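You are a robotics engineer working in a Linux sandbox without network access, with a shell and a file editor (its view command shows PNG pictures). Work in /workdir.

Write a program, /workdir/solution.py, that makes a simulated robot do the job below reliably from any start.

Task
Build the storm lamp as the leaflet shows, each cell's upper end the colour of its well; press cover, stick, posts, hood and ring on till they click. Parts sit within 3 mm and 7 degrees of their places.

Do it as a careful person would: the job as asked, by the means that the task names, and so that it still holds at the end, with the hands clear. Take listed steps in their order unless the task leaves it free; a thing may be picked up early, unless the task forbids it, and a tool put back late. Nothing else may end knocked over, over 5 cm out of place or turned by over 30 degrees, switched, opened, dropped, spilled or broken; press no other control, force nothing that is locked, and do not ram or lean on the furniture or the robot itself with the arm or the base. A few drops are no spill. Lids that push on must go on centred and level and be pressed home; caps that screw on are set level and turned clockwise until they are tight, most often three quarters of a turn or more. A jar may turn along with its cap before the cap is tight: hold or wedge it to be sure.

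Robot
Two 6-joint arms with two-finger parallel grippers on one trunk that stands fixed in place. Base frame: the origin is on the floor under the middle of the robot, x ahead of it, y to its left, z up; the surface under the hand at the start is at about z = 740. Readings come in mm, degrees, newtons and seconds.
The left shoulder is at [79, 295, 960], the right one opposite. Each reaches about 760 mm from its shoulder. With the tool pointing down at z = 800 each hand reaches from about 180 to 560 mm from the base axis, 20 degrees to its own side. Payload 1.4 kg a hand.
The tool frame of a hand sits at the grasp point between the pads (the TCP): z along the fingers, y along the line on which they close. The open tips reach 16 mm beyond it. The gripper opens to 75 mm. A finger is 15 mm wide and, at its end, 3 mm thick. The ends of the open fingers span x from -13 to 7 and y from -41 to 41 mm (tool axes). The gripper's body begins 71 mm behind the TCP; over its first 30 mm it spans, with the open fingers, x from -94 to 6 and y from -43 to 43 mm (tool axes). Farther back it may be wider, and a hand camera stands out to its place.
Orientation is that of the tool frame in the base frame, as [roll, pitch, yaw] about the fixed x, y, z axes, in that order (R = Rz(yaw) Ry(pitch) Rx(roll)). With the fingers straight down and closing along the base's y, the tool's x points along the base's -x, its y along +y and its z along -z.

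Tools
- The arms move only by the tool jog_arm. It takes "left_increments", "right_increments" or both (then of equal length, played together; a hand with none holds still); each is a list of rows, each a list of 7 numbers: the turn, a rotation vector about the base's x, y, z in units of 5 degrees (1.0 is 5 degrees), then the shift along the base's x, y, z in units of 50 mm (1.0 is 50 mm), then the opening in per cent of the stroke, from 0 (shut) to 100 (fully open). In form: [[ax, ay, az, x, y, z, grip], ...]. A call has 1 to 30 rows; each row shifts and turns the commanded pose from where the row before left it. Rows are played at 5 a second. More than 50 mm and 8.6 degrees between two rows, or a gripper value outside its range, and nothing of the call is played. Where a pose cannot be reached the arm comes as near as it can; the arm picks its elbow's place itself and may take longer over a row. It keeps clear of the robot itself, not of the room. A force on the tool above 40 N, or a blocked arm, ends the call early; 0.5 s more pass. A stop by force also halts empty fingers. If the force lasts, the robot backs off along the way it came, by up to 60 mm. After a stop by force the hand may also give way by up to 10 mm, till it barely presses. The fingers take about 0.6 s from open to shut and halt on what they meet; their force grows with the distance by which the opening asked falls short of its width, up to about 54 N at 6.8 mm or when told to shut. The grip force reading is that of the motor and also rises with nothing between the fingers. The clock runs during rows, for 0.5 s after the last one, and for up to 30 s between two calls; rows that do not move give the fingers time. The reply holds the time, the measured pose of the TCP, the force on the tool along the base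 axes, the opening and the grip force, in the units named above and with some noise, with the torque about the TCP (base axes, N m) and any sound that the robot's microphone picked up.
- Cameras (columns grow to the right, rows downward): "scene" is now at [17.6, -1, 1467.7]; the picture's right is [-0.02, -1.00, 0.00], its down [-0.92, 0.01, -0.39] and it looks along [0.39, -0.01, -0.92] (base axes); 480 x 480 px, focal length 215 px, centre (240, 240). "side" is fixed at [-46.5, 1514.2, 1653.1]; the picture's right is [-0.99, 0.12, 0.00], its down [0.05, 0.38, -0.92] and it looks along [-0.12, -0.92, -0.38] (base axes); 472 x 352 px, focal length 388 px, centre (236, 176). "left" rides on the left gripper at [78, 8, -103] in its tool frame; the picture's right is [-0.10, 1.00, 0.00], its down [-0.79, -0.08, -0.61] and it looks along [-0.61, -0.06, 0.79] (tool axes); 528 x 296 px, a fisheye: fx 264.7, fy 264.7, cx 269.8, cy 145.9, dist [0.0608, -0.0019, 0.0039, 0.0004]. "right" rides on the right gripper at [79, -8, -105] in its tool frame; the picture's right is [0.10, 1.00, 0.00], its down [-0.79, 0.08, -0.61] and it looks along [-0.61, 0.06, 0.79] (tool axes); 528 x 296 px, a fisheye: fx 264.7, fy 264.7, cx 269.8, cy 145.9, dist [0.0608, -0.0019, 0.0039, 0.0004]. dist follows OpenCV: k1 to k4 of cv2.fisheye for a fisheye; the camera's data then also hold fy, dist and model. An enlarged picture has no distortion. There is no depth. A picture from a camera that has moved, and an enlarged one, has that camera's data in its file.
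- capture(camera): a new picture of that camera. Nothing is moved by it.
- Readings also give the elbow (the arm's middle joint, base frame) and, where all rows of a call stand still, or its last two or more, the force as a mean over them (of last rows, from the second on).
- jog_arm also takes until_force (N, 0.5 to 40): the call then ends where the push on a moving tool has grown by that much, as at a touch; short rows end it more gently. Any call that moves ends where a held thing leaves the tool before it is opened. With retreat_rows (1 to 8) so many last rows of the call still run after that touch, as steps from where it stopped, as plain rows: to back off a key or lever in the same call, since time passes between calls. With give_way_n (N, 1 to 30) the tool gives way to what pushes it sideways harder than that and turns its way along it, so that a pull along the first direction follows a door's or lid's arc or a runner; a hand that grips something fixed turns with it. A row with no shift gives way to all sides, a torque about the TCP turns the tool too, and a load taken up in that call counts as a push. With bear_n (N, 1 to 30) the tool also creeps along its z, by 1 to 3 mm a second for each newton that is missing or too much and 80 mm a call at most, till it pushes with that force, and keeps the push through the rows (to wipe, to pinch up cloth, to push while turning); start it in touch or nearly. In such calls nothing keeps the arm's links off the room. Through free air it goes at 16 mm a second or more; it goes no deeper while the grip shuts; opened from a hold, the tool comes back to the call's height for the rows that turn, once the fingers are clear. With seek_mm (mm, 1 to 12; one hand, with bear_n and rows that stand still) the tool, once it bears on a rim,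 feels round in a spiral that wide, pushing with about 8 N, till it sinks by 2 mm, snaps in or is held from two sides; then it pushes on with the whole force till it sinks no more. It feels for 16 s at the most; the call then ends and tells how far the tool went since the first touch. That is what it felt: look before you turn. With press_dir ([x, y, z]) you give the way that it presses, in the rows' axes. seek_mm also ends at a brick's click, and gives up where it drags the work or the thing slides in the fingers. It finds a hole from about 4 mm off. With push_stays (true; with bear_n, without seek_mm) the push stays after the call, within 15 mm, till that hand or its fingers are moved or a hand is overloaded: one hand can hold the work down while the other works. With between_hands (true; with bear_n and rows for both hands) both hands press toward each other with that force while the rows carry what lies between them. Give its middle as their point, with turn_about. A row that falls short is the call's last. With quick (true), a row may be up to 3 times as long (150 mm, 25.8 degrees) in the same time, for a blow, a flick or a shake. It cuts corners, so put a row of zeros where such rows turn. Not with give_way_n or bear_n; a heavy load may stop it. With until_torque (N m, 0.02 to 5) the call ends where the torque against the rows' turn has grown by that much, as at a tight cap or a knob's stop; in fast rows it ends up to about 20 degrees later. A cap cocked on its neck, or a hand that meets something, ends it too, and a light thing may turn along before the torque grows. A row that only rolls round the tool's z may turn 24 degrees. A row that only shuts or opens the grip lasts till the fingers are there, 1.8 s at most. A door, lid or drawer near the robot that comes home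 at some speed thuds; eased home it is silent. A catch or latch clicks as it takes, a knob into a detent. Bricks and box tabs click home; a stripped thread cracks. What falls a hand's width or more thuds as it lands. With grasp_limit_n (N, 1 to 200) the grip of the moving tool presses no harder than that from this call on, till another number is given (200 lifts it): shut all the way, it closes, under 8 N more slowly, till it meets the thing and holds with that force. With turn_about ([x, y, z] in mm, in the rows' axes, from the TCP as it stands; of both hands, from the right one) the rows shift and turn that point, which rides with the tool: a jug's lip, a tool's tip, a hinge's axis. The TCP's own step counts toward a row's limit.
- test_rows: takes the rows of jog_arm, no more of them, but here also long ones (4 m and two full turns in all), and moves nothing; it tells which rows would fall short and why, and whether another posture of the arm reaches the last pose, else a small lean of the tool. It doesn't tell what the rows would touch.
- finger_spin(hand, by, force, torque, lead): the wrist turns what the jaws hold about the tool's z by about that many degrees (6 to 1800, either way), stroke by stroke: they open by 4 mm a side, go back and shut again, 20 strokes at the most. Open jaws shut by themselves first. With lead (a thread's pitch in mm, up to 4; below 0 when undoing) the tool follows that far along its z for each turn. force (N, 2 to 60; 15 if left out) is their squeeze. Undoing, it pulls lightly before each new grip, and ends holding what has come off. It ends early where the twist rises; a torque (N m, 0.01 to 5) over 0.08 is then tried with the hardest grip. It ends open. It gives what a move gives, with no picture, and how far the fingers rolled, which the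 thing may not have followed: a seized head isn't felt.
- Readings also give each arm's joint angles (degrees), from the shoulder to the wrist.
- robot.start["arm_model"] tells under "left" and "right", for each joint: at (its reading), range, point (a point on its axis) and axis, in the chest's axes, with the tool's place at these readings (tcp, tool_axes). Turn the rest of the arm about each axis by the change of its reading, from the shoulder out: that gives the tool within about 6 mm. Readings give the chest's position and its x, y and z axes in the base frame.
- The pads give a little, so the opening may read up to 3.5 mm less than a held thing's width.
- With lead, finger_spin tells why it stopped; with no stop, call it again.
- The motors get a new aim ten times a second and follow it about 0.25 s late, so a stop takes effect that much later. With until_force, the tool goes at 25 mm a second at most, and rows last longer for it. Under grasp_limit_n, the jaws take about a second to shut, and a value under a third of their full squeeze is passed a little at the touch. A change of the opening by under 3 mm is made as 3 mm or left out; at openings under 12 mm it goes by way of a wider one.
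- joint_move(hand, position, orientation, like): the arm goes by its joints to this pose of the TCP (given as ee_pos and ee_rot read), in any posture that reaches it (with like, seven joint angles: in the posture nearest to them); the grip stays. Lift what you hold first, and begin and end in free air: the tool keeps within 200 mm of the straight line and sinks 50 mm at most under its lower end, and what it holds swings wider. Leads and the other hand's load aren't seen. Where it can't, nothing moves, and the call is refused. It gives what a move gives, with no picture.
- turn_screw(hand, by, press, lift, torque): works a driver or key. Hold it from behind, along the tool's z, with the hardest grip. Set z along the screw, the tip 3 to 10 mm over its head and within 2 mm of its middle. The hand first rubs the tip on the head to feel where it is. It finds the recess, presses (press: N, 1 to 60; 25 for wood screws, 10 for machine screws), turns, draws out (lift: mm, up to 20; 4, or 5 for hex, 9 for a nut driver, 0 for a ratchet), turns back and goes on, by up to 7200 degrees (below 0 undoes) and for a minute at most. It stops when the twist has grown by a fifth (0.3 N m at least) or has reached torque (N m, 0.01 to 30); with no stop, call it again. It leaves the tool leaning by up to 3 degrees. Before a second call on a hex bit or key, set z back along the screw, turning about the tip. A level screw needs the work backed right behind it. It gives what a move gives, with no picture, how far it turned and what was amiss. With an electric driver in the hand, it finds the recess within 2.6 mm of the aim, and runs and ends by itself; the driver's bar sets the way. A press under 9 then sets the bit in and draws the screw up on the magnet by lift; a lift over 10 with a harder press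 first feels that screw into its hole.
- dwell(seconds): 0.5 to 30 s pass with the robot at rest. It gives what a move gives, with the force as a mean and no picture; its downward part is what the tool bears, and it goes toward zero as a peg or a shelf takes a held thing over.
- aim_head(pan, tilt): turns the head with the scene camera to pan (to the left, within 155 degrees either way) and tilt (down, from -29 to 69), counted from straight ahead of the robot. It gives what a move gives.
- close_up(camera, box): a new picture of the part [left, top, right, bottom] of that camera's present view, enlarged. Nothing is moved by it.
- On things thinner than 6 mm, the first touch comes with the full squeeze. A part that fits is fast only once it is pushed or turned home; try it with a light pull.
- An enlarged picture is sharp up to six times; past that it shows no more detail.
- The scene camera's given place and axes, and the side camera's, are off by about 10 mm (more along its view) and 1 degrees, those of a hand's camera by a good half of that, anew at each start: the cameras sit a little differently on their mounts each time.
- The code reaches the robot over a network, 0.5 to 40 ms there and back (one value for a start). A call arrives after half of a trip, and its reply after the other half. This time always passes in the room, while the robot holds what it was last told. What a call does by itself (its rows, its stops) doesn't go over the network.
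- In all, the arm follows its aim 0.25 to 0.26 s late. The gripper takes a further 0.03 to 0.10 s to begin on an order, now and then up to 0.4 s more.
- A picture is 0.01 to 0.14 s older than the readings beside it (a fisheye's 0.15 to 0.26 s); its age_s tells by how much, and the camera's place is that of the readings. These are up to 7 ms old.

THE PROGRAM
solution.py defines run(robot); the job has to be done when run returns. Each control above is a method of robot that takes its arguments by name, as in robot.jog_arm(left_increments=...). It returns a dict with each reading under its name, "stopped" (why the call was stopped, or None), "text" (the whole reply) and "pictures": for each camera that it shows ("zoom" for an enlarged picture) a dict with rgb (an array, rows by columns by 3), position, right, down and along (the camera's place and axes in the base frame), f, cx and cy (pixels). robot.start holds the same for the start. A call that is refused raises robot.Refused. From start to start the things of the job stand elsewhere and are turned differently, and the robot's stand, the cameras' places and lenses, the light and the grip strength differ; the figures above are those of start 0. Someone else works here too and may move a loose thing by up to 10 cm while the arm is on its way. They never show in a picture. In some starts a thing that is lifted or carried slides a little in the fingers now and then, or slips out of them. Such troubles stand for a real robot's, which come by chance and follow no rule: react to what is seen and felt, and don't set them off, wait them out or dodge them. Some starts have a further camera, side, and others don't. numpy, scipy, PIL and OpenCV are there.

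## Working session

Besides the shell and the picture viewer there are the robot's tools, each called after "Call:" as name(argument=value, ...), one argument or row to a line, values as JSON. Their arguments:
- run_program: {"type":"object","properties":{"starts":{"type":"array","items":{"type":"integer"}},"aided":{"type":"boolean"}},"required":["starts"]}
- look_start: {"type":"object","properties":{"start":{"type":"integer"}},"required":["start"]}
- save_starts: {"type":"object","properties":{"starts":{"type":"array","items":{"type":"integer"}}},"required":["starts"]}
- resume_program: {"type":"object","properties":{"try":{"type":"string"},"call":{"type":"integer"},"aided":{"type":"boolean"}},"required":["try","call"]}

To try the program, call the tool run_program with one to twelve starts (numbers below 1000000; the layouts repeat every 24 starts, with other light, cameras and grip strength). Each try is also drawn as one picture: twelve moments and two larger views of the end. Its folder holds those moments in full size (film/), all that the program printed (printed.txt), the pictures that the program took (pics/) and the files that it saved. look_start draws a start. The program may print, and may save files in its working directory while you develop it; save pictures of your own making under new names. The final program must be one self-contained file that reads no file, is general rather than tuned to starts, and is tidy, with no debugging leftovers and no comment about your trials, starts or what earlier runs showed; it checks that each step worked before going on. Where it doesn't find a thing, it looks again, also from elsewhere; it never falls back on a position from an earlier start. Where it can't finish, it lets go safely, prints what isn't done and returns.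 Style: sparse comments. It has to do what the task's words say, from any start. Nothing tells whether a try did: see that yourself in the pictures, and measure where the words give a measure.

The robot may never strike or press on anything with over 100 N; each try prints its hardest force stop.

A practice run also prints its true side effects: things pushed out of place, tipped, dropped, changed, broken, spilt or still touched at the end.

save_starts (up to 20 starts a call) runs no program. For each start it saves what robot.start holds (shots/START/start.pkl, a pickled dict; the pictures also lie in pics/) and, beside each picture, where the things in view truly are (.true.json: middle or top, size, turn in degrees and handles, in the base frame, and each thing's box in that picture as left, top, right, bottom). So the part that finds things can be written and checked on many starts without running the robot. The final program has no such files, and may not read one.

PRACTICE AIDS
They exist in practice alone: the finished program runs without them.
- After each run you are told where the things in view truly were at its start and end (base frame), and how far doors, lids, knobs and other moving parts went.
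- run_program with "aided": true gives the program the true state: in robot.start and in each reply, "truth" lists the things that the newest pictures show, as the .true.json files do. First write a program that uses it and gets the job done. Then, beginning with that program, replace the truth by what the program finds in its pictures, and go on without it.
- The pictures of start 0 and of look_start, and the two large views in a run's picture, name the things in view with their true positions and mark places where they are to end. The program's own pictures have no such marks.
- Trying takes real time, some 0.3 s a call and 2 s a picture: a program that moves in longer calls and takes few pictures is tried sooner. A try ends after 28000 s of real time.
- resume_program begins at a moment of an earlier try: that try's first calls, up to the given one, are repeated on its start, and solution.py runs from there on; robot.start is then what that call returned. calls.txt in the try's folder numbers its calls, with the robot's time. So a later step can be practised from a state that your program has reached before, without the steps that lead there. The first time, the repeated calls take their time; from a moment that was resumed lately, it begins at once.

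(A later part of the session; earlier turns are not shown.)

```bash
cd /workdir && cat src/d_vision.py src/e_world.py
```

```text
# ---------------------------------------------------------------- pictures

class Picture:
    """A picture with its lens. Poses here are in the camera's frame."""

    def __init__(self, data):
        self.rgb, self.f, self.dist = data["rgb"], data["f"], data.get("dist")
        self.centre = np.array([data["cx"], data["cy"]]) - 0.5
        self.limit = np.array(self.rgb.shape[1::-1]) - 1
        axes = np.array([data["right"], data["down"], data["along"]]).T
        self.read = pose(Rotation.from_matrix(axes).as_matrix(), data["position"])
        smooth = cv2.GaussianBlur(self.rgb.astype(np.float32), (0, 0), 0.7)
        r, g, b = cv2.split(smooth)
        top = smooth.max(2)
        v = top + 15
        green = cv2.GaussianBlur((g - (r + b) / 2) / v, (0, 0), 0.7)
        self.tone = np.dstack([16 * np.sqrt(smooth + 8), 150 * green])
        red = step(((r - g) / v - 0.2) / 0.1) * step((0.16 - (g - b) / v) / 0.08)
        yellow = step((r - 0.92 * g) / v / 0.07) * step(((g - b) / v - 0.17) / 0.15)
        black = step((0.3 - (top - smooth.min(2)) / v) / 0.12) * step((140 - top) / 70) * step((0.06 - green) / 0.045)
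        blue = step(((b - r) / v - 0.12) / 0.12)
        white = step((smooth.min(2) - 150) / 70)
        self.kinds = np.dstack([0 * r, yellow, black, red, blue, white])
        self.maps = {}

    def pixel(self, P):
        if self.dist is None:
            return self.centre + self.f * P[..., :2] / np.maximum(P[..., 2:], 1e-3)
        r = np.hypot(P[..., 0], P[..., 1]) + 1e-9
        t = np.arctan2(r, P[..., 2])
        return self.centre + (self.f * t * np.polyval([*self.dist[::-1], 1], t * t) / r)[..., None] * P[..., :2]

    def ray(self, u):
        d = (np.asarray(u, float) - self.centre) / self.f
        if self.dist is None:
            return unit(np.concatenate([d, np.ones_like(d[..., :1])], -1))
        r = np.linalg.norm(d, axis=-1, keepdims=True) + 1e-9
        t = r
        for _ in range(6):
            t = r / np.polyval([*self.dist[::-1], 1], t * t)
        return np.concatenate([d / r * np.sin(t), np.cos(t)], -1)

    def shows(self, u, margin=2):
        return ((u >= margin) & (u <= self.limit - margin)).all(-1)

    def edge_map(self, direction, one, other):
        """At half size: how well each place suits an edge from one colour to another."""
        if not self.maps:
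            half = cv2.resize(self.tone, None, fx=0.5, fy=0.5, interpolation=cv2.INTER_AREA)
            self.maps["slopes"] = cv2.Sobel(half, -1, 1, 0) / 8, cv2.Sobel(half, -1, 0, 1) / 8
            self.maps["kinds"] = self.kinds[::2, ::2]
        key = direction, one, other
        if key not in self.maps:
            c, s = np.float32(np.cos(direction * np.pi / 8)), np.float32(np.sin(direction * np.pi / 8))
            if direction % 8 not in self.maps:
                gx, gy = self.maps["slopes"]
                g = np.linalg.norm(gx * c + gy * s, axis=2) - np.linalg.norm(gy * c - gx * s, axis=2)
                g = np.maximum(g - 0.3, 0)
                self.maps[direction % 8] = g / (g + 4)
            shift = round(1.6 * s), round(1.6 * c)
            sides = [np.roll(self.maps["kinds"][..., k], (sign * shift[0], sign * shift[1]), (0, 1))
                     for sign in (1, -1) for k in (one, other)]
            self.maps[key] = cv2.GaussianBlur(self.maps[direction % 8] * suits(*sides, one == other, one == 0), (0, 0), 0.9)
        return self.maps[key]


def suits(a_before, b_before, a_after, b_after, same, unknown):
    """How well the colours on both sides agree with an edge from a to b."""
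    crease = np.where(unknown, 0.6, 0.2 + 0.45 * np.minimum(a_before, a_after))
    border = 0.1 + 0.9 * step(3 * (a_before - b_before - a_after + b_after) - 0.1)
    return np.where(same, crease, border).astype(np.float32)


class Edges:
    """The edges of a shape that a picture should show when the shape is at T."""

    def __init__(self, pic, shape, T, others=(), spacing=6):
        eye = inv(T)[:3, 3]
        mm = norm(shape.middle - eye) / pic.f
        P, along, faces = shape.outline(eye, spacing * mm)
        u = pic.pixel(apply(T, P))
        ok = pic.shows(u) & (apply(T, P)[:, 2] > 20)
        self.share = ok.mean()
        P, along, faces, u = P[ok], along[ok], faces[ok], u[ok]
        side = unit(np.cross(P - eye, along)) * min(0.3, mm)
        rays = unit(np.vstack([P - side, P + side]) - eye)
        depth, face = shape.cast(eye, rays)
        stuff = shape.stuff[face]
        free = face[:len(P)] != face[len(P):]
        for other, S in others:
            D = inv(S) @ T
            d, f = other.cast(apply(D, eye), rays @ D[:3, :3].T)
            front = d < depth - 0.2
            depth[front], face[front], stuff[front] = d[front], -2, other.stuff[f[front]]
        depth, face, stuff = depth.reshape(2, -1), face.reshape(2, -1), stuff.reshape(2, -1)
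        own = (face == faces[:, 0]) | (face == faces[:, 1])
        ok = own.any(0) & (face[0] != face[1]) & (own | (depth > np.linalg.norm(P - eye, axis=1) - 2)).all(0)
        if shape.plain:
            ok &= np.isinf(depth).any(0) | (face == -2).any(0)
        self.share *= ok.sum() / max(1, free.sum())
        self.T, self.P, self.u, self.stuff, self.mm = T, P[ok], u[ok], stuff[:, ok], mm
        self.contour = (own[0].astype(int) - own[1])[ok]
        t = unit(pic.pixel(apply(T, self.P + 0.1 * along[ok])) - self.u)
        n = np.c_[-t[:, 1], t[:, 0]]
        self.n = n * np.sign(((pic.pixel(apply(T, self.P + side[ok])) - self.u) * n).sum(1))[:, None]
        self.pic = pic

    def rates(self):
        """Pixels across each edge for each of the six nudges."""
        moved = [self.pic.pixel(apply(nudge(self.T, 0.01 * e), self.P)) for e in np.eye(6)]
        return np.stack([((u - self.u) * self.n).sum(1) * 100 for u in moved], 1)

    def across(self, image, offsets, aside=0):
        q = self.u + aside * self.n[:, ::-1] * [1, -1]
        q = (q[:, None] + offsets[None, :, None] * self.n[:, None]).astype(np.float32)
        return cv2.remap(image, q[..., 0], q[..., 1], cv2.INTER_LINEAR, borderMode=cv2.BORDER_REPLICATE)

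    def steps(self, reach, most):
        """The clearest steps of colour across each edge: offset in pixels and worth."""
        s = np.arange(-reach - 3, reach + 3.01, 0.5)
        tone = sum(self.across(self.pic.tone, s, aside) for aside in (-1.5, 0, 1.5)) / 3
        g = np.linalg.norm(tone[:, 2:] - tone[:, :-2], axis=2)
        before, mid, after = g[:, 4:-6], g[:, 5:-5], g[:, 6:-4]
        offset = s[6:-6] + 0.25 * (before - after) / np.minimum(before + after - 2 * mid, -1e-6)
        kinds, rows = self.across(self.pic.kinds, s), np.arange(len(self.u))
        a, b = kinds[rows, :, self.stuff[0]], kinds[rows, :, self.stuff[1]]
        worth = suits(a[:, 1:-11], b[:, 1:-11], a[:, 11:-1], b[:, 11:-1],
                      (self.stuff[0] == self.stuff[1])[:, None], (self.stuff[0] == 0)[:, None])
        sharp = np.maximum(mid - np.minimum(g[:, :-10], g[:, 10:]) - 0.8, 0)
        worth = worth * ((mid > before) & (mid >= after)) * sharp / (sharp + 4)
        best = np.argsort(-worth, axis=1)[:, :most]
        worth = np.take_along_axis(worth, best, 1)
        return np.where(worth > 0, np.take_along_axis(offset, best, 1), 99), worth

    def slide(self, reach):
        """The score of the edges at each shift, in steps of two pixels."""
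        n = int(reach / 2) + 1
        total = np.zeros((2 * n + 1, 2 * n + 1), np.float32)
        bins = np.round(np.arctan2(self.n[:, 1], self.n[:, 0]) * 8 / np.pi).astype(int) % 16
        for (x, y), direction, one, other in zip(np.round((self.u - 0.5) / 2).astype(int), bins, *self.stuff):
            x0, y0 = max(0, x - n), max(0, y - n)
            part = self.pic.edge_map(direction, one, other)[y0:y + n + 1, x0:x + n + 1]
            total[y0 - y + n:, x0 - x + n:][:part.shape[0], :part.shape[1]] += part
        return total / max(len(self.u), 12)


class Sight:
    """A fitted pose, how well it agrees with the picture, and its information matrix."""

    def __init__(self, T, score=0.0, info=None, count=0):
        self.T, self.score, self.count, self.surprise = T, score, count, -1
        self.info = np.zeros((6, 6)) if info is None else info


def settle(edges, prior, spread, starts):
    """Robust linear fit of the edges from many starts; prior is (nudge, information)."""
    J = edges.rates()
    centre, stiff = prior
    offset, worth = edges.steps(int(np.clip(3 * spread + 2, 3, 30)), 6 if spread > 2 else 3)
    tries = np.random.default_rng(0).multivariate_normal(np.zeros(6), np.linalg.inv(stiff), starts)
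    tries *= np.minimum(1, 1.5 * spread / (np.sqrt(((tries @ J.T) ** 2).mean(1)) + 1e-9))[:, None]
    tries[0] = 0
    JJ = (J[:, :, None] * J[:, None, :]).reshape(len(J), 36)
    for width in np.geomspace(max(0.9, spread / 2), 0.8, 9):
        pull = worth * np.exp(-0.5 * ((offset - (tries @ J.T)[..., None]) / width) ** 2)
        pick = pull.argmax(2)
        aim, pull = offset[np.arange(len(J)), pick], pull.max(2)
        weight = pull / width ** 2 / 4
        tries = np.linalg.solve((weight @ JJ).reshape(-1, 6, 6) + stiff,
                                ((weight * aim) @ J + stiff @ centre)[..., None])[..., 0]
    merit = pull.sum(1) / 4 - 0.5 * (((tries - centre) @ stiff) * (tries - centre)).sum(1)
    best = merit.argmax()
    # Blur and glare widen or narrow a contour, so its width says little about depth.
    G = np.c_[J, edges.contour]
    info = G.T @ (pull[best][:, None] * G) / 2 + np.diag([0] * 6 + [8])
    info = info[:6, :6] - np.outer(info[6, :6], info[6, :6]) / info[6, 6]
    return Sight(nudge(edges.T, tries[best]), pull[best].sum() / max(len(J), 12), info, len(J))


def refine(pic, shape, T, sigma, others=(), spread=4.0, start=None):
    """Fit a shape that is expected at T and lies within a few pixels of start."""
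    stiff = sigma if np.ndim(sigma) == 2 else np.diag(1 / np.square(np.asarray(sigma, float)))
    sight = Sight(T if start is None else start)
    for width, starts, spacing in ((spread, 40, 8), (min(spread, 2), 16, 6), (1, 1, 5)):
        edges = Edges(pic, shape, sight.T, others, spacing)
        if len(edges.u) < 8:
            return Sight(T)
        sight = settle(edges, (gap(sight.T, T), stiff), width, starts)
    return sight


def search(pic, shape, guesses, reach, others=(), keep=1):
    """Slide each guessed pose over the picture by up to reach mm; the best few (score, pose)."""
    found = []
    for T in guesses:
        edges = Edges(pic, shape, T, others, 8)
        scores = edges.slide(reach / edges.mm)
        n, middle = len(scores) // 2, apply(T, shape.middle)
        for _ in range(keep):
            y, x = np.unravel_index(scores.argmax(), scores.shape)
            ray = pic.ray(pic.pixel(middle) + 2 * np.array([x - n, y - n]))
            found.append((float(scores[y, x]), pose(T[:3, :3], T[:3, 3] + ray * norm(middle) - middle)))
            cv2.circle(scores, (int(x), int(y)), 4, -1, -1)
    return sorted(found, key=lambda f: -f[0])[:keep]


# ---------------------------------------------------------------- what is where

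def adjoint(T):
    R = T[:3, :3]
    return np.block([[R, np.cross(np.eye(3), T[:3, 3]) @ R * np.pi / 180], [np.zeros((3, 3)), R]])


def variance(sigma):
    return np.diag(np.square(np.asarray(sigma, float)))


class Body:
    """A frame whose pose in its parent (None: the room) is known only roughly."""

    def __init__(self, world, kind, parent, T, sigma):
        self.world, self.kind, self.parent, self.T = world, kind, parent, T
        self.shape, self.rates, self.merit = SHAPES.get(kind), np.eye(6), 0
        self.cols = world.add(self, sigma)

    def correct(self, d):
        self.T = nudge(self.T, d)

    def place(self, frame=None):
        T = self.T if self.parent is None else self.parent.place() @ self.T
        return T if frame is None else inv(frame.place()) @ T

    def jacobian(self, frame=None):
        J = np.zeros((6, len(self.world.P))) if self.parent is None else adjoint(inv(self.T)) @ self.parent.jacobian()
        J[:, self.cols] += self.rates
        return J if frame is None else J - adjoint(frame.place(self)) @ frame.jacobian()

    def doubt(self, frame=None):
        J = self.jacobian(frame)
        return J @ self.world.P @ J.T

    def level(self):
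        """The room's axes in the middle of a part, in that part's frame."""
        return pose(self.place()[:3, :3].T, self.shape.middle)

    def loosen(self, sigma, about=np.eye(4)):
        A = adjoint(about)
        self.world.P[self.cols, self.cols] += A @ variance(sigma) @ A.T

    def put(self, parent, T, sigma, about=np.eye(4)):
        self.parent, self.T = parent, T
        self.world.P[self.cols] = self.world.P[:, self.cols] = 0
        self.loosen(sigma, about)

    def attach(self, parent, change=np.eye(4)):
        J, P = adjoint(inv(change)) @ self.jacobian(parent), self.world.P
        self.T, self.parent = self.place(parent) @ change, parent
        P[self.cols] = J @ P
        P[:, self.cols] = P @ J.T

    def surprise(self, frame, T, info):
        d = gap(self.place(frame), T)
        return d @ np.linalg.solve(np.eye(6) + info @ self.doubt(frame), info @ d)

    def observe(self, frame, T, info):
        J, P = self.jacobian(frame), self.world.P
        gain = P @ J.T @ np.linalg.solve(np.eye(6) + info @ J @ P @ J.T, info)
        d = gain @ gap(self.place(frame), T)
        P -= gain @ J @ P
        P[:] = (P + P.T) / 2
        for body in self.world.bodies:
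            body.correct(d[body.cols])


class World:
    """One Kalman filter over the parts' poses and the errors of arms and cameras."""

    def __init__(self):
        self.bodies, self.P = [], np.zeros((0, 0))

    def add(self, body, sigma):
        n = len(self.P)
        self.P = np.pad(self.P, (0, len(sigma)))
        self.P[n:, n:] = variance(sigma)
        self.bodies.append(body)
        return slice(n, len(self.P))
```

```bash
cd /workdir && cat src/f_arm.py src/g_room.py
```

```text
# ---------------------------------------------------------------- arms

JOINTS = [0, 1, 3, 4, 5, 6]
SQUARE = np.array([0.0, 0, 90, 90, 90, 0])
AXES = np.eye(3)[[2, 1, 1, 1, 0, 2]]
STIFFNESS = np.radians([80, 80, 80, 10, 10, 10])
FLEX = np.array([0, 0.05, -0.02, 0.43, 1.2, 0])
PLAY = np.array([0.17, 0.08, 0.03, 0.05, 0.09, 0.08])
SCATTER = np.array([0.12, 0.16, 0.17, 0.14, 0.12, 0.13])
DRIFT = 0.13
STROKE, TIP = 75.0, 14.0


def links(axes, points, angles):
    """How each link of a chain has moved when its joints have turned by these angles."""
    K = np.cross(np.eye(3), axes[:, None])
    a = np.radians(angles)[..., None, None]
    M = np.zeros(a.shape[:-2] + (4, 4))
    M[..., :3, :3] = np.eye(3) + np.sin(a) * K + (1 - np.cos(a)) * (K @ K)
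    M[..., :3, 3] = points - (M[..., :3, :3] @ points[..., None])[..., 0]
    M[..., 3, 3] = 1
    for j in range(1, 6):
        M[..., j, :, :] = M[..., j - 1, :, :] @ M[..., j, :, :]
    return M


class Chain:
    """Kinematics from the shoulder; angles count from the posture with all axes square."""

    def __init__(self, start, side):
        model = start["arm_model"][side]
        axes, points = unit(np.array(model["axis"])[JOINTS]), np.array(model["point"])[JOINTS]
        M = links(axes, points, SQUARE - np.array(model["at"])[JOINTS])
        self.signs = np.sign(np.einsum("jab,jb,ja->j", M[:, :3, :3], axes, AXES))
        self.low, self.high = np.sort((np.array(model["range"])[JOINTS].T - SQUARE) * self.signs, axis=0)
        self.shoulder = pose(p=points[0] + start["chest position"])
        self.points = np.array([apply(T, p) for T, p in zip(M, points)]) - points[0]
        self.points[4] = self.points[5] = self.points[5, 0], 0, self.points[4, 2]
        self.tool = pose(hand_axes(0), apply(M[5], model["tcp"]) - points[0])

    def pose(self, q):
        return links(AXES, self.points, q)[..., 5, :, :] @ self.tool

    def axes(self, q):
        M = links(AXES, self.points, q)
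        return ((M[..., :3, :3] @ AXES[..., None])[..., 0],
                (M[..., :3, :3] @ self.points[..., None])[..., 0] + M[..., :3, 3], M[..., 5, :, :] @ self.tool)

    def rates(self, q, point=(0, 0, 0)):
        """Shift of a point of the tool, and the tool's turn, for a degree of each joint."""
        axes, points, T = self.axes(q)
        return np.vstack([np.radians(np.cross(axes, apply(T, point) - points)).T, axes.T])

    def weight(self, q):
        """The torque of the arm's own weight on each joint."""
        axes, P, T = self.axes(q)
        P = np.moveaxis(P, -2, 0)
        loads = ((1, 12, (P[1] + P[2]) / 2), (2, 10, (P[2] + P[3]) / 2), (3, 7, P[4]),
                 (5, 8, (T @ [-30, 0, -100, 1])[..., :3]))
        return sum((np.arange(6) <= last) * (np.cross(np.moveaxis(centre - P, 0, -2), -force * UP) * axes).sum(-1)
                   for last, force, centre in loads) / 1000

    def angles(self, T):
        """Joint angles for tool poses; not a number where a pose is too far."""
        M = T @ inv(self.tool)
        wrist = M[..., :3, :3] @ self.points[4] + M[..., :3, 3]
        heading = np.arctan2(wrist[..., 1], wrist[..., 0])
        c, s = np.cos(heading)[..., None], np.sin(heading)[..., None]
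        row0, row1 = c * M[..., 0, :3] + s * M[..., 1, :3], c * M[..., 1, :3] - s * M[..., 0, :3]
        pitch = np.arctan2(row0[..., 2], M[..., 2, 2])
        flat = self.points[:, 0] + 1j * self.points[:, 2]
        upper, fore, last = np.diff(flat[1:5])
        aim = np.hypot(wrist[..., 0], wrist[..., 1]) + 1j * wrist[..., 2] - flat[1] - last * np.exp(-1j * pitch)
        with np.errstate(invalid="ignore"):
            bend = np.arccos((abs(aim) ** 2 - abs(upper) ** 2 - abs(fore) ** 2) / (2 * abs(upper) * abs(fore)))
            elbow = np.angle(fore / upper) + bend
            lift = np.angle((upper + fore * np.exp(-1j * elbow)) / aim)
        return np.degrees(np.stack([heading, lift, elbow, pitch - lift - elbow,
                                    -np.arcsin(np.clip(row1[..., 2], -1, 1)),
                                    np.arctan2(row1[..., 0], row1[..., 1])], -1))

    def slack(self, q):
        """Degrees to the nearest joint limit, or to the stretched elbow."""
        low = np.maximum(self.low, [-110, -90, -52, -135, -75, -180])
        return np.nan_to_num(np.minimum(q - low, self.high - q), nan=-99).min(-1)


class Arm(Body):
    """The true tool frame of one arm, and the driving of it against its friction."""

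    def __init__(self, world, robot, side):
        self.robot, self.side, self.chain = robot, side, Chain(robot.start, side)
        stand = Body(world, "stand", None, nudge(self.chain.shoulder, [4, 0, -1, 0, -0.8, 0]), (7, 4, 3, 0.3, 0.3, 0.5))
        super().__init__(world, "hand", stand, np.eye(4), (1, 0.4, 0.4, 1.8, 2, 2) + (DRIFT,) * 6)
        self.error = np.array([0, 0, 0.5] + [0.0] * 9)
        self.q, self.play, self.learnt = None, np.zeros(6), np.zeros((2, 6))
        self.read(robot.start)
        self.command, self.opening, self.snaps = self.read_pose, STROKE, 0
        self.load, self.span = None, 0
        self.mount = inv(self.read_pose) @ Picture(robot.start["pictures"][side]).read
        self.camera = Body(world, "camera", self, self.mount, (3.5, 3.5, 7, 0.6, 0.6, 0.6))

    def correct(self, d):
        self.error += d
        q = self.q + self.bias(self.q) + self.play
        self.T, J = self.chain.pose(q), self.chain.rates(q)
        self.rates = np.tile(np.vstack([self.T[:3, :3].T @ J[:3], self.T[:3, :3].T @ J[3:]]), 2)

    def bias(self, q):
        return self.error[:6] + self.error[6:] + FLEX * self.chain.weight(q)

    def read(self, reply, path=()):
        side, chain = self.side, self.chain
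        self.read_pose = pose(Rotation.from_euler("xyz", reply[side + "_ee_rot"], degrees=True).as_matrix(),
                              reply[side + "_ee_pos"])
        self.width = reply[side + "_width"]
        self.force = np.array(reply.get(side + "_mean force", reply[side + "_contact_force"]))
        q = (np.array(reply[side + "_joint angles"])[JOINTS] - SQUARE) * chain.signs
        q += np.linalg.pinv(chain.rates(q)[:3]) @ (self.read_pose - chain.shoulder @ chain.pose(q))[:3, 3]
        self.follow(q, path)

    def follow(self, q, path=()):
        """The joints have gone along a path to the readings q: take up their play and drift."""
        steps = np.diff([q if self.q is None else self.q, *path, q], axis=0)
        for d in steps:
            self.play = np.clip(self.play - d, -PLAY, PLAY)
        moved, P = np.abs(steps).sum(0), self.world.P
        keep, cols = np.exp(-moved / 15), np.arange(6, 12) + self.cols.start
        P[cols] *= keep[:, None]
        P[:, cols] *= keep
        P[cols, cols] += DRIFT ** 2 * (1 - keep ** 2) + 0.04 ** 2 * np.minimum(1, moved / 0.3)
        self.error[6:] *= keep
        self.q = q
        self.correct(0)

    def posture(self, T):
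        """The joint readings at which the tool truly has these poses."""
        q = self.chain.angles(inv(self.parent.T) @ T)
        return q - self.bias(q) - self.play

    def pose_at(self, q):
        return self.parent.T @ self.chain.pose(q + self.bias(q) + self.play)

    def lag(self, q, way):
        """How far the command must lead joints that move this way (0: that are to rest)."""
        weight = self.chain.weight(q)
        friction = [0.38, 0.3, 0.3, 0.55, 0.64, 0.66] + np.abs(weight) * [0, 0.12, 0.125, 0.3, 0.2, 0.2]
        sag = [0, -0.07, -0.1, 0.12, 0, 0] + weight * [0, -0.01, -0.02, -0.23, -0.97, -0.3]
        return sag + self.learnt[0] + way * (friction + self.learnt[1])

    def rows(self, commands):
        """The rows that take the commanded pose through these joint commands."""
        rows, last = [], self.command
        for T in self.chain.shoulder @ self.chain.pose(np.array(commands)):
            shift, spin = T[:3, 3] - last[:3, 3], turn_of(T[:3, :3] @ last[:3, :3].T)
            n = int(max(norm(shift) / 48, norm(spin) / 8.3)) + 1
            rows += [[*map(float, spin / n / 5), *map(float, shift / n / 50), self.opening / STROKE * 100]] * n
            last = T
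        return rows, last

    def commands(self, path, push=None):
        steps = np.diff([self.q, *path], axis=0)
        ways = np.sign(steps) * (np.abs(steps).sum(0) > 0.06)
        commands = np.array(path) + self.lag(np.array(path), ways)
        if push:
            force, point = push
            torque = np.degrees(self.chain.rates(path[-1], point)[:3].T @ force) / 1000
            commands += np.linspace(0, 1, len(path) + 1)[1:, None] * torque / STIFFNESS
        return commands, ways[-1]

    def allowed(self, path):
        """Whether the robot's own check lets the arm take this path."""
        commands = self.commands(path)[0]
        rows = self.rows(commands[::-1][::len(path) // 24 + 1][::-1])[0]
        return "every row" in self.robot.test_rows(**{self.side + "_increments": rows[:30]})["text"]

    def jog(self, rows, path=(), **options):
        """Play rows; returns the reply's text, and whether all of them were played."""
        text = ""
        for i in range(0, len(rows), 30):
            reply = self.robot.jog_arm(**{self.side + "_increments": rows[i:i + 30]}, **options)
            text += reply["text"]
            whole = not reply["stopped"] and "out of reach" not in reply["text"]
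            if not whole:
                break
        self.read(reply, path if whole else ())
        self.snaps += "snap" in text
        if not whole:
            self.command = self.read_pose
        if self.load is not None and self.opening == 0 and self.width < self.span / 2 - 1:
            part, self.load = self.load, None
            part.attach(None)
            raise Astray(part)
        return text, whole

    def drive(self, path, push=None, learn=True):
        """Follow a path of joint readings, at its end with a force on a point of the tool."""
        commands, way = self.commands(path, push)
        ease = [] if push else [path[-1] + self.lag(path[-1], 0)]
        rows, self.command = self.rows([*commands, *[commands[-1]] * 3, *ease])
        text, whole = self.jog(rows, path)
        if not whole and not push:
            raise Trouble("the %s arm was stopped" % self.side)
        if learn and not push:
            short = np.clip(path[-1] - self.q, -0.8, 0.8) * np.abs(way)
            self.learnt = np.clip(self.learnt + [0.2 * short, 0.15 * short * way], -0.9, 0.9)
        return text

    def relax(self):
        self.drive([self.q] * 2, learn=False)

    def straight(self, T, pace=6):
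        """The path of a straight move of the tool to T, at pace mm a row."""
        here = self.place()
        d = gap(here, T)
        n = int(max(norm(d[:3]) / pace, norm(d[3:]) / 4)) + 2
        path = self.posture(np.array([nudge(here, d * (k + 1) / n) for k in range(n)]))
        if self.chain.slack(path).min() < min(1, self.chain.slack(self.q) - 0.5):
            raise Trouble("out of the %s arm's reach" % self.side)
        return path

    def move(self, T, pace=6, **options):
        return self.drive(self.straight(T, pace), **options)

    def trim(self, T, point, slack, tries=5):
        """Bring a point of the tool onto its place at T by the fewest joints; slack per axis in mm and degrees."""
        for attempt in range(tries + 1):
            here = self.place()
            miss = np.r_[apply(T, point) - apply(here, point), turn_of(T[:3, :3] @ here[:3, :3].T)] / slack
            if norm(miss) < 1 or attempt == tries:
                return attempt
            J, options = self.chain.rates(self.q, point) / np.array(slack)[:, None], []
            for use in itertools.product((0, 1), repeat=6):
                A = J * use
                d = np.linalg.solve(A.T @ A + 0.02 * np.eye(6), A.T @ miss)
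                if any(use) and (np.abs(d) > 0.07).sum() == sum(use):
                    options.append((norm(miss - A @ d) ** 2 + ((A * SCATTER) ** 2).sum(), d))
            if not options:
                return attempt
            d = min(options, key=lambda option: option[0])[1]
            d += (self.play + np.sign(d) * PLAY) * (d != 0)
            self.drive([self.q + d / 2, self.q + d])

    def grip(self, opening, force=200):
        self.opening = min(opening, STROKE)
        self.jog([[0] * 6 + [self.opening / STROKE * 100]] * (7 if opening == 0 else 4), grasp_limit_n=force)


# ---------------------------------------------------------------- keeping clear

# Balls that cover a finger (z, thickness, the x of each), the gripper and the links (link, x, z, radius).
FINGER = ((12.5, 3.2, (5.5, 1, -3.8)), (7, 4.5, (4.2, -2.5, -9.5)), (1, 6, (2.5, -6, -15)), (-8, 8.5, (1, -11, -22)),
          (-18, 12, (0, -15, -29)), (-30, 16, (-2, -20, -38)), (-45, 22, (-4, -28, -52)), (-60, 26, (-6, -32, -58, -80)))
GRIPPER = ([(x, y, -86, 22) for x in (-12, -44, -76) for y in (-28, 0, 28)] + [(-44, 0, z, 34) for z in (-120, -160)]
           + [(87, 0, -113, 28), (50, 0, -125, 16), (15, 0, -128, 16)])
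LINKS = ([(1, 20, z, 48) for z in (120, 180, 240, 305)] + [(2, x, 365, 46) for x in (60, 110, 160, 210, 265)]
         + [(3, 305, 335, 34), (3, 333, 291, 40), (4, 265, 310, 34)])


def hidden_by_robot(eyes, points):
    """Whether the robot's plate is in the line from each eye to each point."""
    return eyes[..., 0] + (points - eyes)[..., 0] * np.clip((895 - eyes[..., 2]) / (points - eyes)[..., 2], 0, 1) < 160


def prism(T, x, y, length, width, radius, low, high):
    return inv(T @ at(x, y, (low + high) / 2)), np.array([length, width, (high - low) / 2]), radius


def bulk(body, T=None):
    return [prism(body.place() if T is None else T, *piece) for piece in BULK[body.kind]]


def distances(points, prisms):
    """From each point to the nearest prism."""
    best = np.full(points.shape[:-1], 200.0)
    for T, half, radius in prisms:
        d = np.abs(points @ T[:3, :3].T + T[:3, 3]) - half
        flat = np.hypot(np.maximum(d[..., 0], 0), np.maximum(d[..., 1], 0))
        flat += np.minimum(np.maximum(d[..., 0], d[..., 1]), 0) - radius
        best = np.minimum(best, np.hypot(np.maximum(flat, 0), np.maximum(d[..., 2], 0))
                          + np.minimum(np.maximum(flat, d[..., 2]), 0))
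    return best


def hand_balls(opening):
    return np.array([(x, s * (opening + thick) / 2, z, thick / 2) for z, thick, xs in FINGER for x in xs for s in (1, -1)]
                    + GRIPPER)


OPEN_HAND = np.array([ball + [0, 0, 0, 12 * (ball[0] < 10)] for ball in hand_balls(STROKE) if ball[3] > 4])


def part_balls(kind, T):
    balls = []
    for x, y, length, _, radius, low, high in BULK[kind]:
        r = min(radius, 5, (high - low) / 2)
        around = np.arange(0, 2 * np.pi, 2 * np.pi / max(1, int(radius / 3) * (radius > r) + 3 * (radius > r)))
        balls += [(x + dx + (radius - r) * np.cos(a), y + (radius - r) * np.sin(a), z, r)
                  for z in np.linspace(low + r, high - r, int((high - low) / 22) + 2)
                  for a in around for dx in {-length, length}]
    balls = np.array(balls)
    return np.c_[apply(T, balls[:, :3]), balls[:, 3]]


def arm_balls(arm, q, held=None):
    """Centres in the room, and radii, of the balls that cover an arm in these postures."""
    if held is None:
        held = hand_balls(max(arm.width, arm.opening))
        if arm.load is not None:
            held = np.vstack([held, part_balls(arm.load.kind, arm.load.T)])
    M = arm.parent.T @ links(AXES, arm.chain.points, q + arm.error[:6])
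    hand = np.swapaxes((M[..., 5, :, :] @ arm.chain.tool)[..., :3, :] @ np.c_[held[:, :3], np.ones(len(held))].T, -1, -2)
    rest = np.stack([(M[..., link, :3, :] @ [x, 0, z, 1]) for link, x, z, _ in LINKS], -2)
    return np.concatenate([hand, rest], -2), np.r_[held[:, 3], [ball[3] for ball in LINKS]]


def apart(balls, others, least=4):
    """Room between two arms; the robot itself keeps all but their fingers well apart."""
    (A, a), (B, b) = balls, others
    A, a, B, b = A[..., a > least, :], a[a > least], B[b > least], b[b > least]
    d = np.sqrt(np.maximum((A ** 2).sum(-1)[..., None] + (B ** 2).sum(-1) - 2 * A @ B.T, 0))
    return (d - (a + 8 * (a > 15))[:, None] - b - 8 * (b > 15)).min((-1, -2))


def even_path(chain, corners, pace):
    """Postures along straight joint moves, about pace mm apart, closer at the ends; and the length."""
    fine = np.vstack([np.linspace(a, b, 12)[:-1] for a, b in zip(corners, corners[1:])] + [corners[-1]])
    steps = np.maximum(np.linalg.norm(np.diff(chain.pose(fine)[:, :3, 3], axis=0), axis=1),
                       6 * np.abs(np.diff(fine, axis=0)).max(1))
    s = np.r_[0, np.cumsum(steps + 1e-6)]
    t = np.linspace(0, 1, int(1.3 * s[-1] / pace) + 4)
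    t = (t - 0.6 * np.sin(2 * np.pi * t) / (2 * np.pi)) * s[-1]
    return np.stack([np.interp(t, s, joint) for joint in fine.T], 1), s[-1]


class Room:
    """The arms, the parts and the furniture, and safe ways between them."""

    def __init__(self, robot):
        self.robot, self.world = robot, World()
        self.arms = [Arm(self.world, robot, side) for side in ("left", "right")]
        self.parts, self.area, self.todo, self.whim = [], None, None, 0.01
        self.furnish()
        self.random = np.random.default_rng(0)

    def other(self, arm):
        return self.arms[arm is self.arms[0]]

    def furnish(self):
        """The table and the robot; the leaflet and its neighbours behind the parts; whatever is beside them."""
        self.furniture = [prism(at(), 500, 0, 1500, 1500, 0, TABLE - 200, TABLE), prism(at(), -50, 0, 200, 400, 0, 830, 893),
                          prism(at(), 10, 0, 0, 0, 45, 893, 1500)]
        if self.area is None:
            self.furniture += [prism(at(), 500, 0, 1500, 1500, 0, TABLE, TABLE + 140),
                               prism(at(), 650, 0, 200, 1500, 0, TABLE, 1020)]
            return
        (_, right), (far, left) = self.area.min(0), self.area.max(0)
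        foot = at(far + 18, self.get("board")[0].place()[1, 3] - 155, TABLE)
        self.furniture += [prism(foot @ pose(turn([0, 30, 0])), 50, 0, 50, 250, 0, 0, 315)]
        self.furniture += [prism(foot @ pose(turn([0, 6, 0])), 112, y, 100, 400, 0, 0, 274) for y in (585, -585)]
        self.furniture += [prism(at(z=TABLE), 400, y, 400, 200, 0, 0, 85) for y in (left + 235, right - 235)]

    def get(self, *kinds):
        return [part for part in self.parts if part.kind in kinds]

    def obstacles(self, *skip):
        return self.furniture + [piece for part in self.parts if part not in skip and part.parent not in self.arms
                                 for piece in bulk(part)]

    def clearance(self, arm, q, obstacles, held=None):
        """Room to the obstacles, and to the margin that the robot keeps between an open hand and its own body."""
        centres, radii = arm_balls(arm, q, held)
        room = (distances(centres, obstacles) - radii).min(-1)
        centres, radii = arm_balls(arm, q, OPEN_HAND)
        body = [prism(arm.parent.T, 0, 0, 0, 0, 56, 0, 120), prism(at(), -50, 0, 200, 400, 0, 830, 893)]
        return np.minimum(room, (distances(centres, body) - radii)[..., :len(OPEN_HAND)].min(-1))

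    def elbow_room(self, arm, q, held=None):
        other = self.other(arm)
        return apart(arm_balls(arm, q, held), arm_balls(other, other.q))

    def raised(self, arm, q, height):
        """A posture that holds the tool higher, leaning and drawn in where it must be."""
        T = arm.pose_at(q)
        out = turn([0, 0, q[0]])
        for lean, back in ((0, 0), (10, 10), (20, 20), (30, 30), (45, 40), (60, 50)):
            high = arm.posture(pose(turn(-lean * out[:, 1]) @ T[:3, :3], T[:3, 3] + height * UP - back * out[:, 0]))
            if arm.chain.slack(high) > 5:
                return high
        return q

    def routes(self, arm, goal):
        heights = (0, 35, 70, 110, 160)
        ups, downs = ([q] + [self.raised(arm, q, h) for h in heights[1:]] for q in (arm.q, goal))
        ways = [[arm.q, up, down, goal] for up in ups for down in downs]
        yield from sorted(ways, key=lambda way: even_path(arm.chain, way, 100)[1])
        for count in range(300):
            up, down = (side[self.random.integers(4)] for side in (ups, downs))
            vias = up + (down - up) * np.sort(self.random.random(1 + count % 2))[:, None]
            vias += self.random.normal([0, -12, -5, -10, 0, 0], [18, 15, 15, 20, 12, 20], vias.shape)
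            if arm.chain.slack(vias).min() > 5:
                yield [arm.q, up, *vias, down, goal]

    def plan_travel(self, arm, goal):
        """A clear path, with room to spare and over the tops of loose parts if there is one."""
        obstacles, found = self.obstacles(), []
        for count, corners in enumerate(self.routes(arm, goal)):
            path, length = even_path(arm.chain, corners, 12)
            centres, radii = arm_balls(arm, path)
            room = np.minimum(self.clearance(arm, path, obstacles), self.elbow_room(arm, path))
            low = (centres[..., 2] - radii).min(-1)

            def lack(have, most, rate, axes):
                ends = [have[end] + rate * np.linalg.norm((centres - centres[end])[:, 0, :axes], axis=1) for end in (0, -1)]
                return max(0, (np.minimum(most, np.minimum(*ends)) - have).max() - 2)

            if lack(room, 9, 0.1, 3) == 0:
                risk = 40 * lack(room, 22, 0.3, 3) + 10 * lack(low, TABLE + 95, 0.8, 2)
                found.append((length + risk, count, corners))
                if risk < 30 or count > 30 and len(found) > 5:
                    break
        for _, _, corners in sorted(found)[:4]:
            path = even_path(arm.chain, corners, 36)[0][1:]
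            if arm.allowed(path):
                return path

    def travel(self, arm, goal, *later):
        """Take an arm to a posture, first parking the other one if it is in the way there or later."""
        path = self.plan_travel(arm, goal) if self.elbow_room(arm, np.array([goal, *later])).min() > 5 else None
        if path is None:
            self.park(self.other(arm))
            path = self.plan_travel(arm, goal)
        if path is None:
            raise Trouble("no clear way for the %s arm" % arm.side)
        arm.drive(path)

    def park(self, arm):
        out = np.sign(arm.parent.T[1, 3])
        for heading in (10, -10, 30):
            goal = np.array([out * heading, 0, -8, -20, 0, 0])
            path = self.plan_travel(arm, goal)
            if path is not None:
                return arm.drive(path)
        raise Trouble("the %s arm cannot get out of the way" % arm.side)
```

```bash
cd /workdir && cat src/h_eyes.py src/i_find.py
```

```text
# ---------------------------------------------------------------- looking

class Eyes(Room):
    """Pictures of the hand cameras, fitted into the filter."""

    def __init__(self, robot):
        super().__init__(robot)
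        self.lens = {}
        rest = robot.dwell(seconds=2)
        for arm in self.arms:
            arm.read(rest)
            self.lens[arm] = Picture(robot.capture(camera=arm.side)["pictures"][arm.side])
            arm.mount = arm.camera.T = inv(arm.chain.shoulder @ arm.chain.pose(arm.q)) @ self.lens[arm].read

    def picture(self, arm, point=None, radius=0):
        """The whole view, or an enlarged one of radius mm round a point of the room."""
        if point is None:
            pic = Picture(self.robot.capture(camera=arm.side)["pictures"][arm.side])
        else:
            lens, P = self.lens[arm], apply(inv(arm.camera.place()), point)
            half = int(np.clip(lens.f * np.arctan(radius / norm(P)), 44, 147))
            x, y = np.clip(lens.pixel(P), half, lens.limit - half).astype(int).tolist()
            reply = self.robot.close_up(camera=arm.side, box=[x - half, y - half, x + half, y + half])
            pic = Picture(reply["pictures"]["zoom"])
        arm.follow(arm.chain.angles(inv(arm.chain.shoulder) @ pic.read @ inv(arm.mount)))
        pic.arm = arm
        return pic

    def scenery(self, camera, *skip):
        """What may hide a part from a camera."""
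        things = [(part.shape, part.place(camera)) for part in self.parts if part not in skip]
        things.append((SHAPES["robot"], inv(camera.place())))
        return things + [(hand_shape(round(arm.width), True), arm.place(camera)) for arm in self.arms if arm not in skip]

    def match(self, pic, shape, T, doubt, others):
        """The best fit of a shape near the pose T; None where the picture should not show it."""
        edges = Edges(pic, shape, T, others)
        if len(edges.u) < 14:
            return None
        J = edges.rates()
        blur, start = np.sqrt(((J @ doubt) * J).sum(1).mean()), T
        if blur > 3.5:
            draws = self.random.multivariate_normal(np.zeros(6), doubt, int(min(24, 2 * blur)))
            guesses = [T] + [nudge(T, 1.3 * d) for d in draws]
            start = search(pic, shape, guesses, 2.5 * blur * edges.mm, others)[0][1]
        return refine(pic, shape, T, np.linalg.inv(6 * doubt), others, np.clip(1.5 * blur, 2, 4), start)

    def sense(self, pic, body, least=0.15):
        """Fit one body in a picture and correct the filter. Returns the score, or None if it is out of view."""
        camera, is_hand = pic.arm.camera, body in self.arms
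        shape = hand_shape(round(body.width), False) if is_hand else body.shape
        T, others = body.place(camera), self.scenery(camera, body)
        sight = self.match(pic, shape, T, body.doubt(camera) + variance([0.6, 0.6, 0.6, 0.4, 0.4, 0.4]), others)
        if sight is None:
            return None
        if sight.score < 0.22 and not is_hand:
            wider = self.match(pic, shape, T, body.doubt(camera) + variance([2.5, 2.5, 2.5, 2, 2, 2]), others)
            sight = wider if wider.score > 1.25 * sight.score else sight
        if sight.score >= least:
            self.take_in(pic, body, sight)
        self.note(pic, body, shape, T, sight)
        return sight.score

    def take_in(self, pic, body, sight):
        """Correct the filter by a fit; a clear fit in an unexpected place means that the part has moved."""
        camera, line = pic.arm.camera, inv(sight.T)[:3, 3]
        error = variance([0.15, 0.15, 0.15, 0.2, 0.2, 0.2]) * (9 if body in self.arms else 1)
        error[:3, :3] += np.outer(line, line) * 0.007 ** 2
        info = np.linalg.solve(np.eye(6) + sight.info @ error, sight.info)
        sight.surprise = body.surprise(camera, sight.T, info)
        if sight.surprise > 20 and sight.score > 0.24 and body not in self.arms:
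            level = body.level()
            moved = np.abs(gap(body.place(camera) @ level, sight.T @ level))
            body.loosen(moved * (1 if body.parent else [1, 1, 0, 0, 0, 1]), level)
        body.observe(camera, sight.T, info / max(1, body.surprise(camera, sight.T, info) / 20))

    def note(self, *args):
        pass

    def say(self, *words):
        pass

    def look(self, arm, point, radius, *bodies, least=0.15):
        pic = self.picture(arm, point, radius)
        return [self.sense(pic, body, least) for body in bodies]

    def visible(self, arm, T, points):
        """What share of the points the arm's camera sees from each pose of the tool."""
        other, cameras = self.other(arm), T @ arm.camera.T
        eyes, rays = cameras[:, None, :3, 3], points - cameras[:, None, :3, 3]
        seen = self.lens[arm].shows(self.lens[arm].pixel(rays @ cameras[:, :3, :3]), 8) & ~hidden_by_robot(eyes, points)
        own = hand_shape(round(arm.opening), True).cast(arm.camera.T[:3, 3], unit(rays @ T[:, :3, :3]).reshape(-1, 3))[0]
        seen &= np.isinf(own).reshape(seen.shape)
        centres, radii = arm_balls(other, other.q, hand_balls(other.width))
        lengths, offsets = np.linalg.norm(rays, axis=2), centres - eyes
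        along = unit(rays) @ np.swapaxes(offsets, 1, 2)
        seen &= ~(((offsets ** 2).sum(2)[:, None] - along ** 2 < radii ** 2) & (along < lengths[..., None])).any(2)
        return seen.mean(1)

    def viewpoints(self, arm, points, distance, side=None, later=()):
        """Clear postures from which the arm's camera sees these points, best first.

        With side, it looks across that direction; later are postures that the other arm will take.
        """
        n, draw, other, middle = 4000, self.random.uniform, self.other(arm), points.mean(0)
        heading = np.degrees(np.arctan2(*(middle - arm.parent.T[:3, 3])[1::-1]))
        R = Rotation.from_euler("ZY", np.c_[heading + draw(-100, 100, n), draw(-50, 20, n)], degrees=True).as_matrix()
        T = np.tile(np.eye(4), (n, 1, 1))
        T[:, :3, :3] = R = R @ hand_axes(0)
        sights = unit(np.c_[-np.tan(np.radians(draw(20, 48, n))), draw(-0.9, 0.9, n), np.ones(n)])
        reach = distance * draw(1, 2, n)
        T[:, :3, 3] = middle - (R @ (arm.mount[:3, 3] + sights * reach[:, None])[..., None])[..., 0]
        q = arm.posture(T)
        ok = arm.chain.slack(q) > 6
        q, T, reach = q[ok], T[ok], reach[ok]
        lines = unit(middle - (T @ arm.camera.T)[:, :3, 3])
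        cost = reach / distance + np.abs(q - arm.q).max(1) / 150 + 5 * (1 - self.visible(arm, T, points))
        if side is None:
            cost += 3 * (lines[:, 2] + 0.87) ** 2
        else:
            cost += 2 * (lines @ unit(side * [1, 1, 0])) ** 2 + 6 * (lines[:, 2] + 0.42) ** 2
        found, hand = [], hand_balls(arm.opening)
        for batch in np.array_split(np.argsort(cost), len(q) // 150 + 1):
            balls = arm_balls(arm, q[batch], hand)
            room = np.min([self.clearance(arm, q[batch], self.obstacles(), hand)]
                          + [apart(balls, arm_balls(other, p)) - 5 for p in (other.q, *later)], axis=0)
            found += [(cost[i] + max(0, 28 - r) / 15, i) for i, r in zip(batch, room) if r > 12]
            if len(found) > 20:
                break
        self.say("view", len(found), min(found)[0] if found else None)
        return [q[i] for _, i in sorted(found)]

    def view(self, arm, points, distance, side=None, later=()):
        arm.opening = 4
        for q in self.viewpoints(arm, np.array(points), distance, side, later)[:3]:
            path = self.plan_travel(arm, q)
            if path is not None:
                arm.drive(path)
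                return True
        return False


# ---------------------------------------------------------------- finding the parts

SPOTS = np.array([(x, y) for y in (-120, 40, 200, -280, 360, -440) for x in (390, 230, 550)], float)


def patch(spot, half=80):
    return np.array([[spot[0] + x, spot[1] + y, TABLE + 20] for x in (-half, 0, half) for y in (-half, 0, half)])


def overlap(kind, T, other):
    balls = part_balls(kind, T)
    return (distances(np.vstack([balls[:, :3], apply(T, SHAPES[kind].middle)]), bulk(other))).min() < 0


class Finder(Eyes):
    """The search for the parts on the table."""

    def nearer(self, point):
        return self.arms[int(point[1] < 0)]

    def explore(self, spots, swap=False):
        """Visit spots of the table in turn; yields an enlarged picture of each."""
        spots = list(map(tuple, spots))
        while spots:
            arm = self.nearer(spots[0])
            if abs(spots[0][1]) < 200:
                arm = self.other(arm) if swap else arm
                if abs(self.other(arm).place()[1, 3]) < 250:
                    self.park(self.other(arm))
            self.view(arm, patch(spots[0]), 300)
            eye = arm.camera.place()[:3, 3]
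            for spot in spots[:1] + [spot for spot in spots[1:] if norm(eye[:2] - spot) < eye[2] - TABLE
                                     and self.visible(arm, arm.place()[None], patch(spot))[0] > 0.85]:
                spots.remove(spot)
                yield spot, self.picture(arm, [*spot, TABLE + 20], 150)

    def over_board(self, point):
        return any(distances(np.array([*point[:2], TABLE + 5]), bulk(board)) < 0 for board in self.get("board"))

    def sightings(self, pic, spot, kind, rest, others, span=1):
        """The likeliest places near a spot for a part that rests in this way: (merit, sight, pose on the table)."""
        shape, camera, lying = SHAPES[kind], pic.arm.camera, lies(rest)
        middle, eye = apply(rest, shape.middle), camera.place()[:3, 3]
        yaws = range(0, 360, 24) if lying else {"board": (-10, 0, 10), "base": (0, 22, 45, 67)}.get(kind, (0,))

        def stood(point, yaw):
            height = self.over_board(point) * (18 if lying else {"board": 0, "post": 9}.get(kind, 5))
            return at(*point[:2], TABLE + height, yaw) @ rest

        def slide(point, yaws, reach):
            guesses = [inv(camera.place()) @ stood(point, yaw) for yaw in yaws]
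            if Edges(pic, shape, guesses[0], others, 12).share < 0.45:
                return 0, point, 0
            score, T = search(pic, shape, guesses, reach, others)[0]
            T = camera.place() @ T
            ray = apply(T, shape.middle) - eye
            height = apply(stood(point, 0), shape.middle)[2]
            return score, eye + ray * (height - eye[2]) / ray[2] - middle, yaw_of(T @ inv(rest))

        steps = np.arange(-span, span + 1) * 70
        rough, found = [slide(np.add(spot, d), yaws, 42) for d in itertools.product(steps, steps)], []
        for score, point, yaw in sorted(rough, key=lambda r: -r[0])[:3]:
            if score < 0.04 or any(norm(point[:2] - T[:2, 3]) < 15 for _, _, T in found):
                continue
            fine = yaw + np.arange(-12, 13, 3) if lying or kind == "board" else range(0, 360, 6) if kind in KEYED else (0,)
            T = stood(*slide(point, fine, 10)[1:])
            D = inv(camera.place()) @ T
            A, B = adjoint(inv(D)), adjoint(pose(T[:3, :3].T, shape.middle))
            doubt = A @ camera.doubt() @ A.T + B @ variance([4, 4, 2, 1, 1, 5]) @ B.T
            sight = refine(pic, shape, D, np.linalg.inv(doubt), others)
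            share = Edges(pic, shape, sight.T, others).share
            found.append((sight.score * min(1, share / 0.75), sight, T))
        return found

    def admit(self, pic, kind, merit, sight, T):
        """Take a sighting into the map, unless something better explains that place."""
        rivals = [part for part in self.parts if "board" not in (kind, part.kind) and overlap(kind, T, part)
                  or kind == part.kind and norm(gap(part.T, T)[:3]) < (1000 if kind == "board" else 42)]
        part = next((part for part in rivals if part.kind == kind and abs(gap(part.T, T)[3:]).max() < 10
                     and norm(gap(part.T, T)[:3]) < 42), None)
        if any(rival.merit > merit for rival in rivals if rival is not part):
            return
        self.parts = [one for one in self.parts if one not in rivals]
        part = part or Body(self.world, kind, None, T, [0] * 6)
        if part not in rivals or part.merit < min(merit, 0.4):
            self.stand(part, T, 20)
        part.merit = max(part.merit, merit)
        self.parts.append(part)
        if merit > 0.4:
            self.take_in(pic, part, sight)

    def stand(self, part, T, spread):
        part.put(None, T, [0] * 6)
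        loose = 3 if self.over_board(T[:3, 3]) and part.kind != "board" or lies(T) else 0.2
        part.loosen([spread, spread, loose / 2, loose, loose, 6], part.level())

    def scan(self, pic, spot, kinds):
        finds = []
        for kind in kinds:
            others = self.scenery(pic.arm.camera, *[part for part in self.parts if kind == "board" or part.kind != "board"])
            rest = LYING[kind] if kind == "ring" else at()
            finds += [(kind, *find) for find in self.sightings(pic, spot, kind, rest, others, 1 + (kind == "board"))]
        for find in sorted(finds, key=lambda find: -find[1]):
            if find[1] > 0.24:
                self.admit(pic, *find)

    def missing(self):
        return [kind for kind, count in COUNTS.items() if len(self.get(kind)) < count]

    def survey(self):
        """Find all the parts, and look again from elsewhere for those that are missing."""
        for arm in self.arms:
            arm.grip(40)
            self.look(arm, apply(arm.place(), -10 * UP), 65, arm)
        sure = []
        for attempt, shift in enumerate(((0, 0), (-50, 70), (60, -70), (0, 0))):
            for spot, pic in self.explore(SPOTS + shift, attempt % 2):
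                self.scan(pic, spot, self.missing() if attempt else COUNTS)
                if attempt and not self.missing():
                    break
            self.say("survey", [(part.kind, round(part.merit, 2)) for part in self.parts])
            for kind, count in COUNTS.items():
                for part in sorted(self.get(kind), key=lambda part: -part.merit):
                    doubtful = part.merit < 0.3 or kind in ("base", "cover", "ring")
                    if part not in sure and (sum(one.kind == kind for one in sure) == count
                                             or doubtful and not self.inspect(part)):
                        self.parts.remove(part)
                    elif part not in sure:
                        sure.append(part)
            if not self.missing():
                return self.chart()
        raise Trouble("not found: " + ", ".join(self.missing()))

    def chart(self):
        """Add what stands in the board, and bound the work area."""
        board, = self.get("board")
        self.root, = self.get("base")
        self.area = np.vstack([part_balls(part.kind, part.T)[:, :2] for part in self.parts if part is not board]
                              + [apply(board.T, box((-125, 125), (-65, 65), (0,)))[:, :2]])
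        for kind, (x, y, _, z) in zip(("post", "post", "stick"), (HOLES[4], HOLES[5], HOLES[7])):
            self.parts.append(Body(self.world, kind, board, at(x, y, z), [0.5, 0.5, 0.5, 1, 1, 1]))
            self.parts[-1].attach(None)
        self.furnish()

    def close_looks(self, points, size):
        """Yields enlarged pictures of some points of the room, each from another side."""
        middle = np.mean(points, axis=0)
        for attempt in range(4):
            arm = self.nearer(middle)
            arm = self.other(arm) if attempt % 2 and abs(middle[1]) < 200 else arm
            if abs(middle[1]) < 200 and abs(self.other(arm).place()[1, 3]) < 250:
                self.park(self.other(arm))
            if self.view(arm, points, 200 + size, self.random.normal(size=3) if attempt > 1 else None):
                yield self.picture(arm, middle, size + 40)

    def inspect(self, part):
        """Make sure of a loose part from close by, and of which way round it is."""
        shape, T = part.shape, part.place()
        middle = apply(T, shape.middle)
        rest = LYING[part.kind] if lies(T) else at()
        for pic in self.close_looks(patch(middle, shape.size), shape.size):
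            finds = self.sightings(pic, middle[:2], part.kind, rest, self.scenery(pic.arm.camera, part), 0)
            self.say("inspect", part.kind, [round(find[0], 2) for find in finds])
            if finds and finds[0][0] > 0.27:
                part.merit, sight, T = finds[0]
                self.stand(part, T, 10)
                self.take_in(pic, part, sight)
                if part.kind not in MARKS or self.read_marks(pic, part):
                    return True
        return False

    def read_marks(self, pic, part):
        """Turn the base or the cover to where its key or arrow shows, and read the wells' colours."""
        camera, (mark, period) = pic.arm.camera, MARKS[part.kind]
        others, scores = self.scenery(camera, part), {}
        for yaw in range(0, 360, period):
            T = part.place(camera) @ at(yaw=yaw)
            sight = refine(pic, mark, T, [0.3] * 5 + [1], others + [(part.shape, T)], 2)
            scores[yaw] = sight.score
        second, best = sorted(scores, key=scores.get)[-2:]
        self.say("marks", part.kind, {k: round(v, 2) for k, v in scores.items()})
        if scores[best] < max(0.25, scores[second] + 0.15):
            return False
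        part.attach(None, at(yaw=best))
        if part.kind == "base":
            around = np.radians(np.arange(0, 360, 10))
            rim = np.c_[14.5 * np.cos(around), 14.5 * np.sin(around), 33.7 + 0 * around]
            pixels = [pic.pixel(apply(part.place(camera) @ at(x, y), rim)).clip(0, pic.limit).astype(int) for x, y in WELLS]
            red = np.array([pic.kinds[u[:, 1], u[:, 0], STUFF["R"]].mean() for u in pixels])
            self.say("wells", red * 10)
            if np.diff(np.sort(red))[1] < 0.12:
                return False
            self.wells = ["R" if value > np.median(red) else "K" for value in red]
            part.shape = base_shape(self.wells)
        return True

    def find(self, part):
        """Look for a part that has moved or fallen, from where it last was outwards."""
        kind, last = part.kind, apply(part.place(), part.shape.middle)[:2]
        rests = [rest for rest in (at(), LYING.get(kind))[kind == "ring":] if rest is not None]
        low, high = self.area.min(0) - 110, self.area.max(0) + 110
        self.parts.remove(part)
        try:
            for attempt, shift in enumerate(((0, 0), (-50, 70))):
                spots = sorted([s for s in SPOTS + shift if (s > low).all() and (s < high).all()], key=lambda s: norm(s - last))
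                for spot, pic in self.explore([last] + spots, attempt):
                    others = self.scenery(pic.arm.camera)
                    finds = [find for rest in rests for find in self.sightings(pic, spot, kind, rest, others)
                             if not any(overlap(kind, find[2], one) for one in self.parts if one.kind != "board")]
                    merit, sight, T = max(finds, key=lambda find: find[0], default=(0, None, None))
                    self.say("find", kind, spot, merit)
                    if merit > 0.26:
                        self.stand(part, T, 10)
                        if self.inspect(part):
                            return
            raise Trouble("the %s is lost" % kind)
        finally:
            self.parts.append(part)
```

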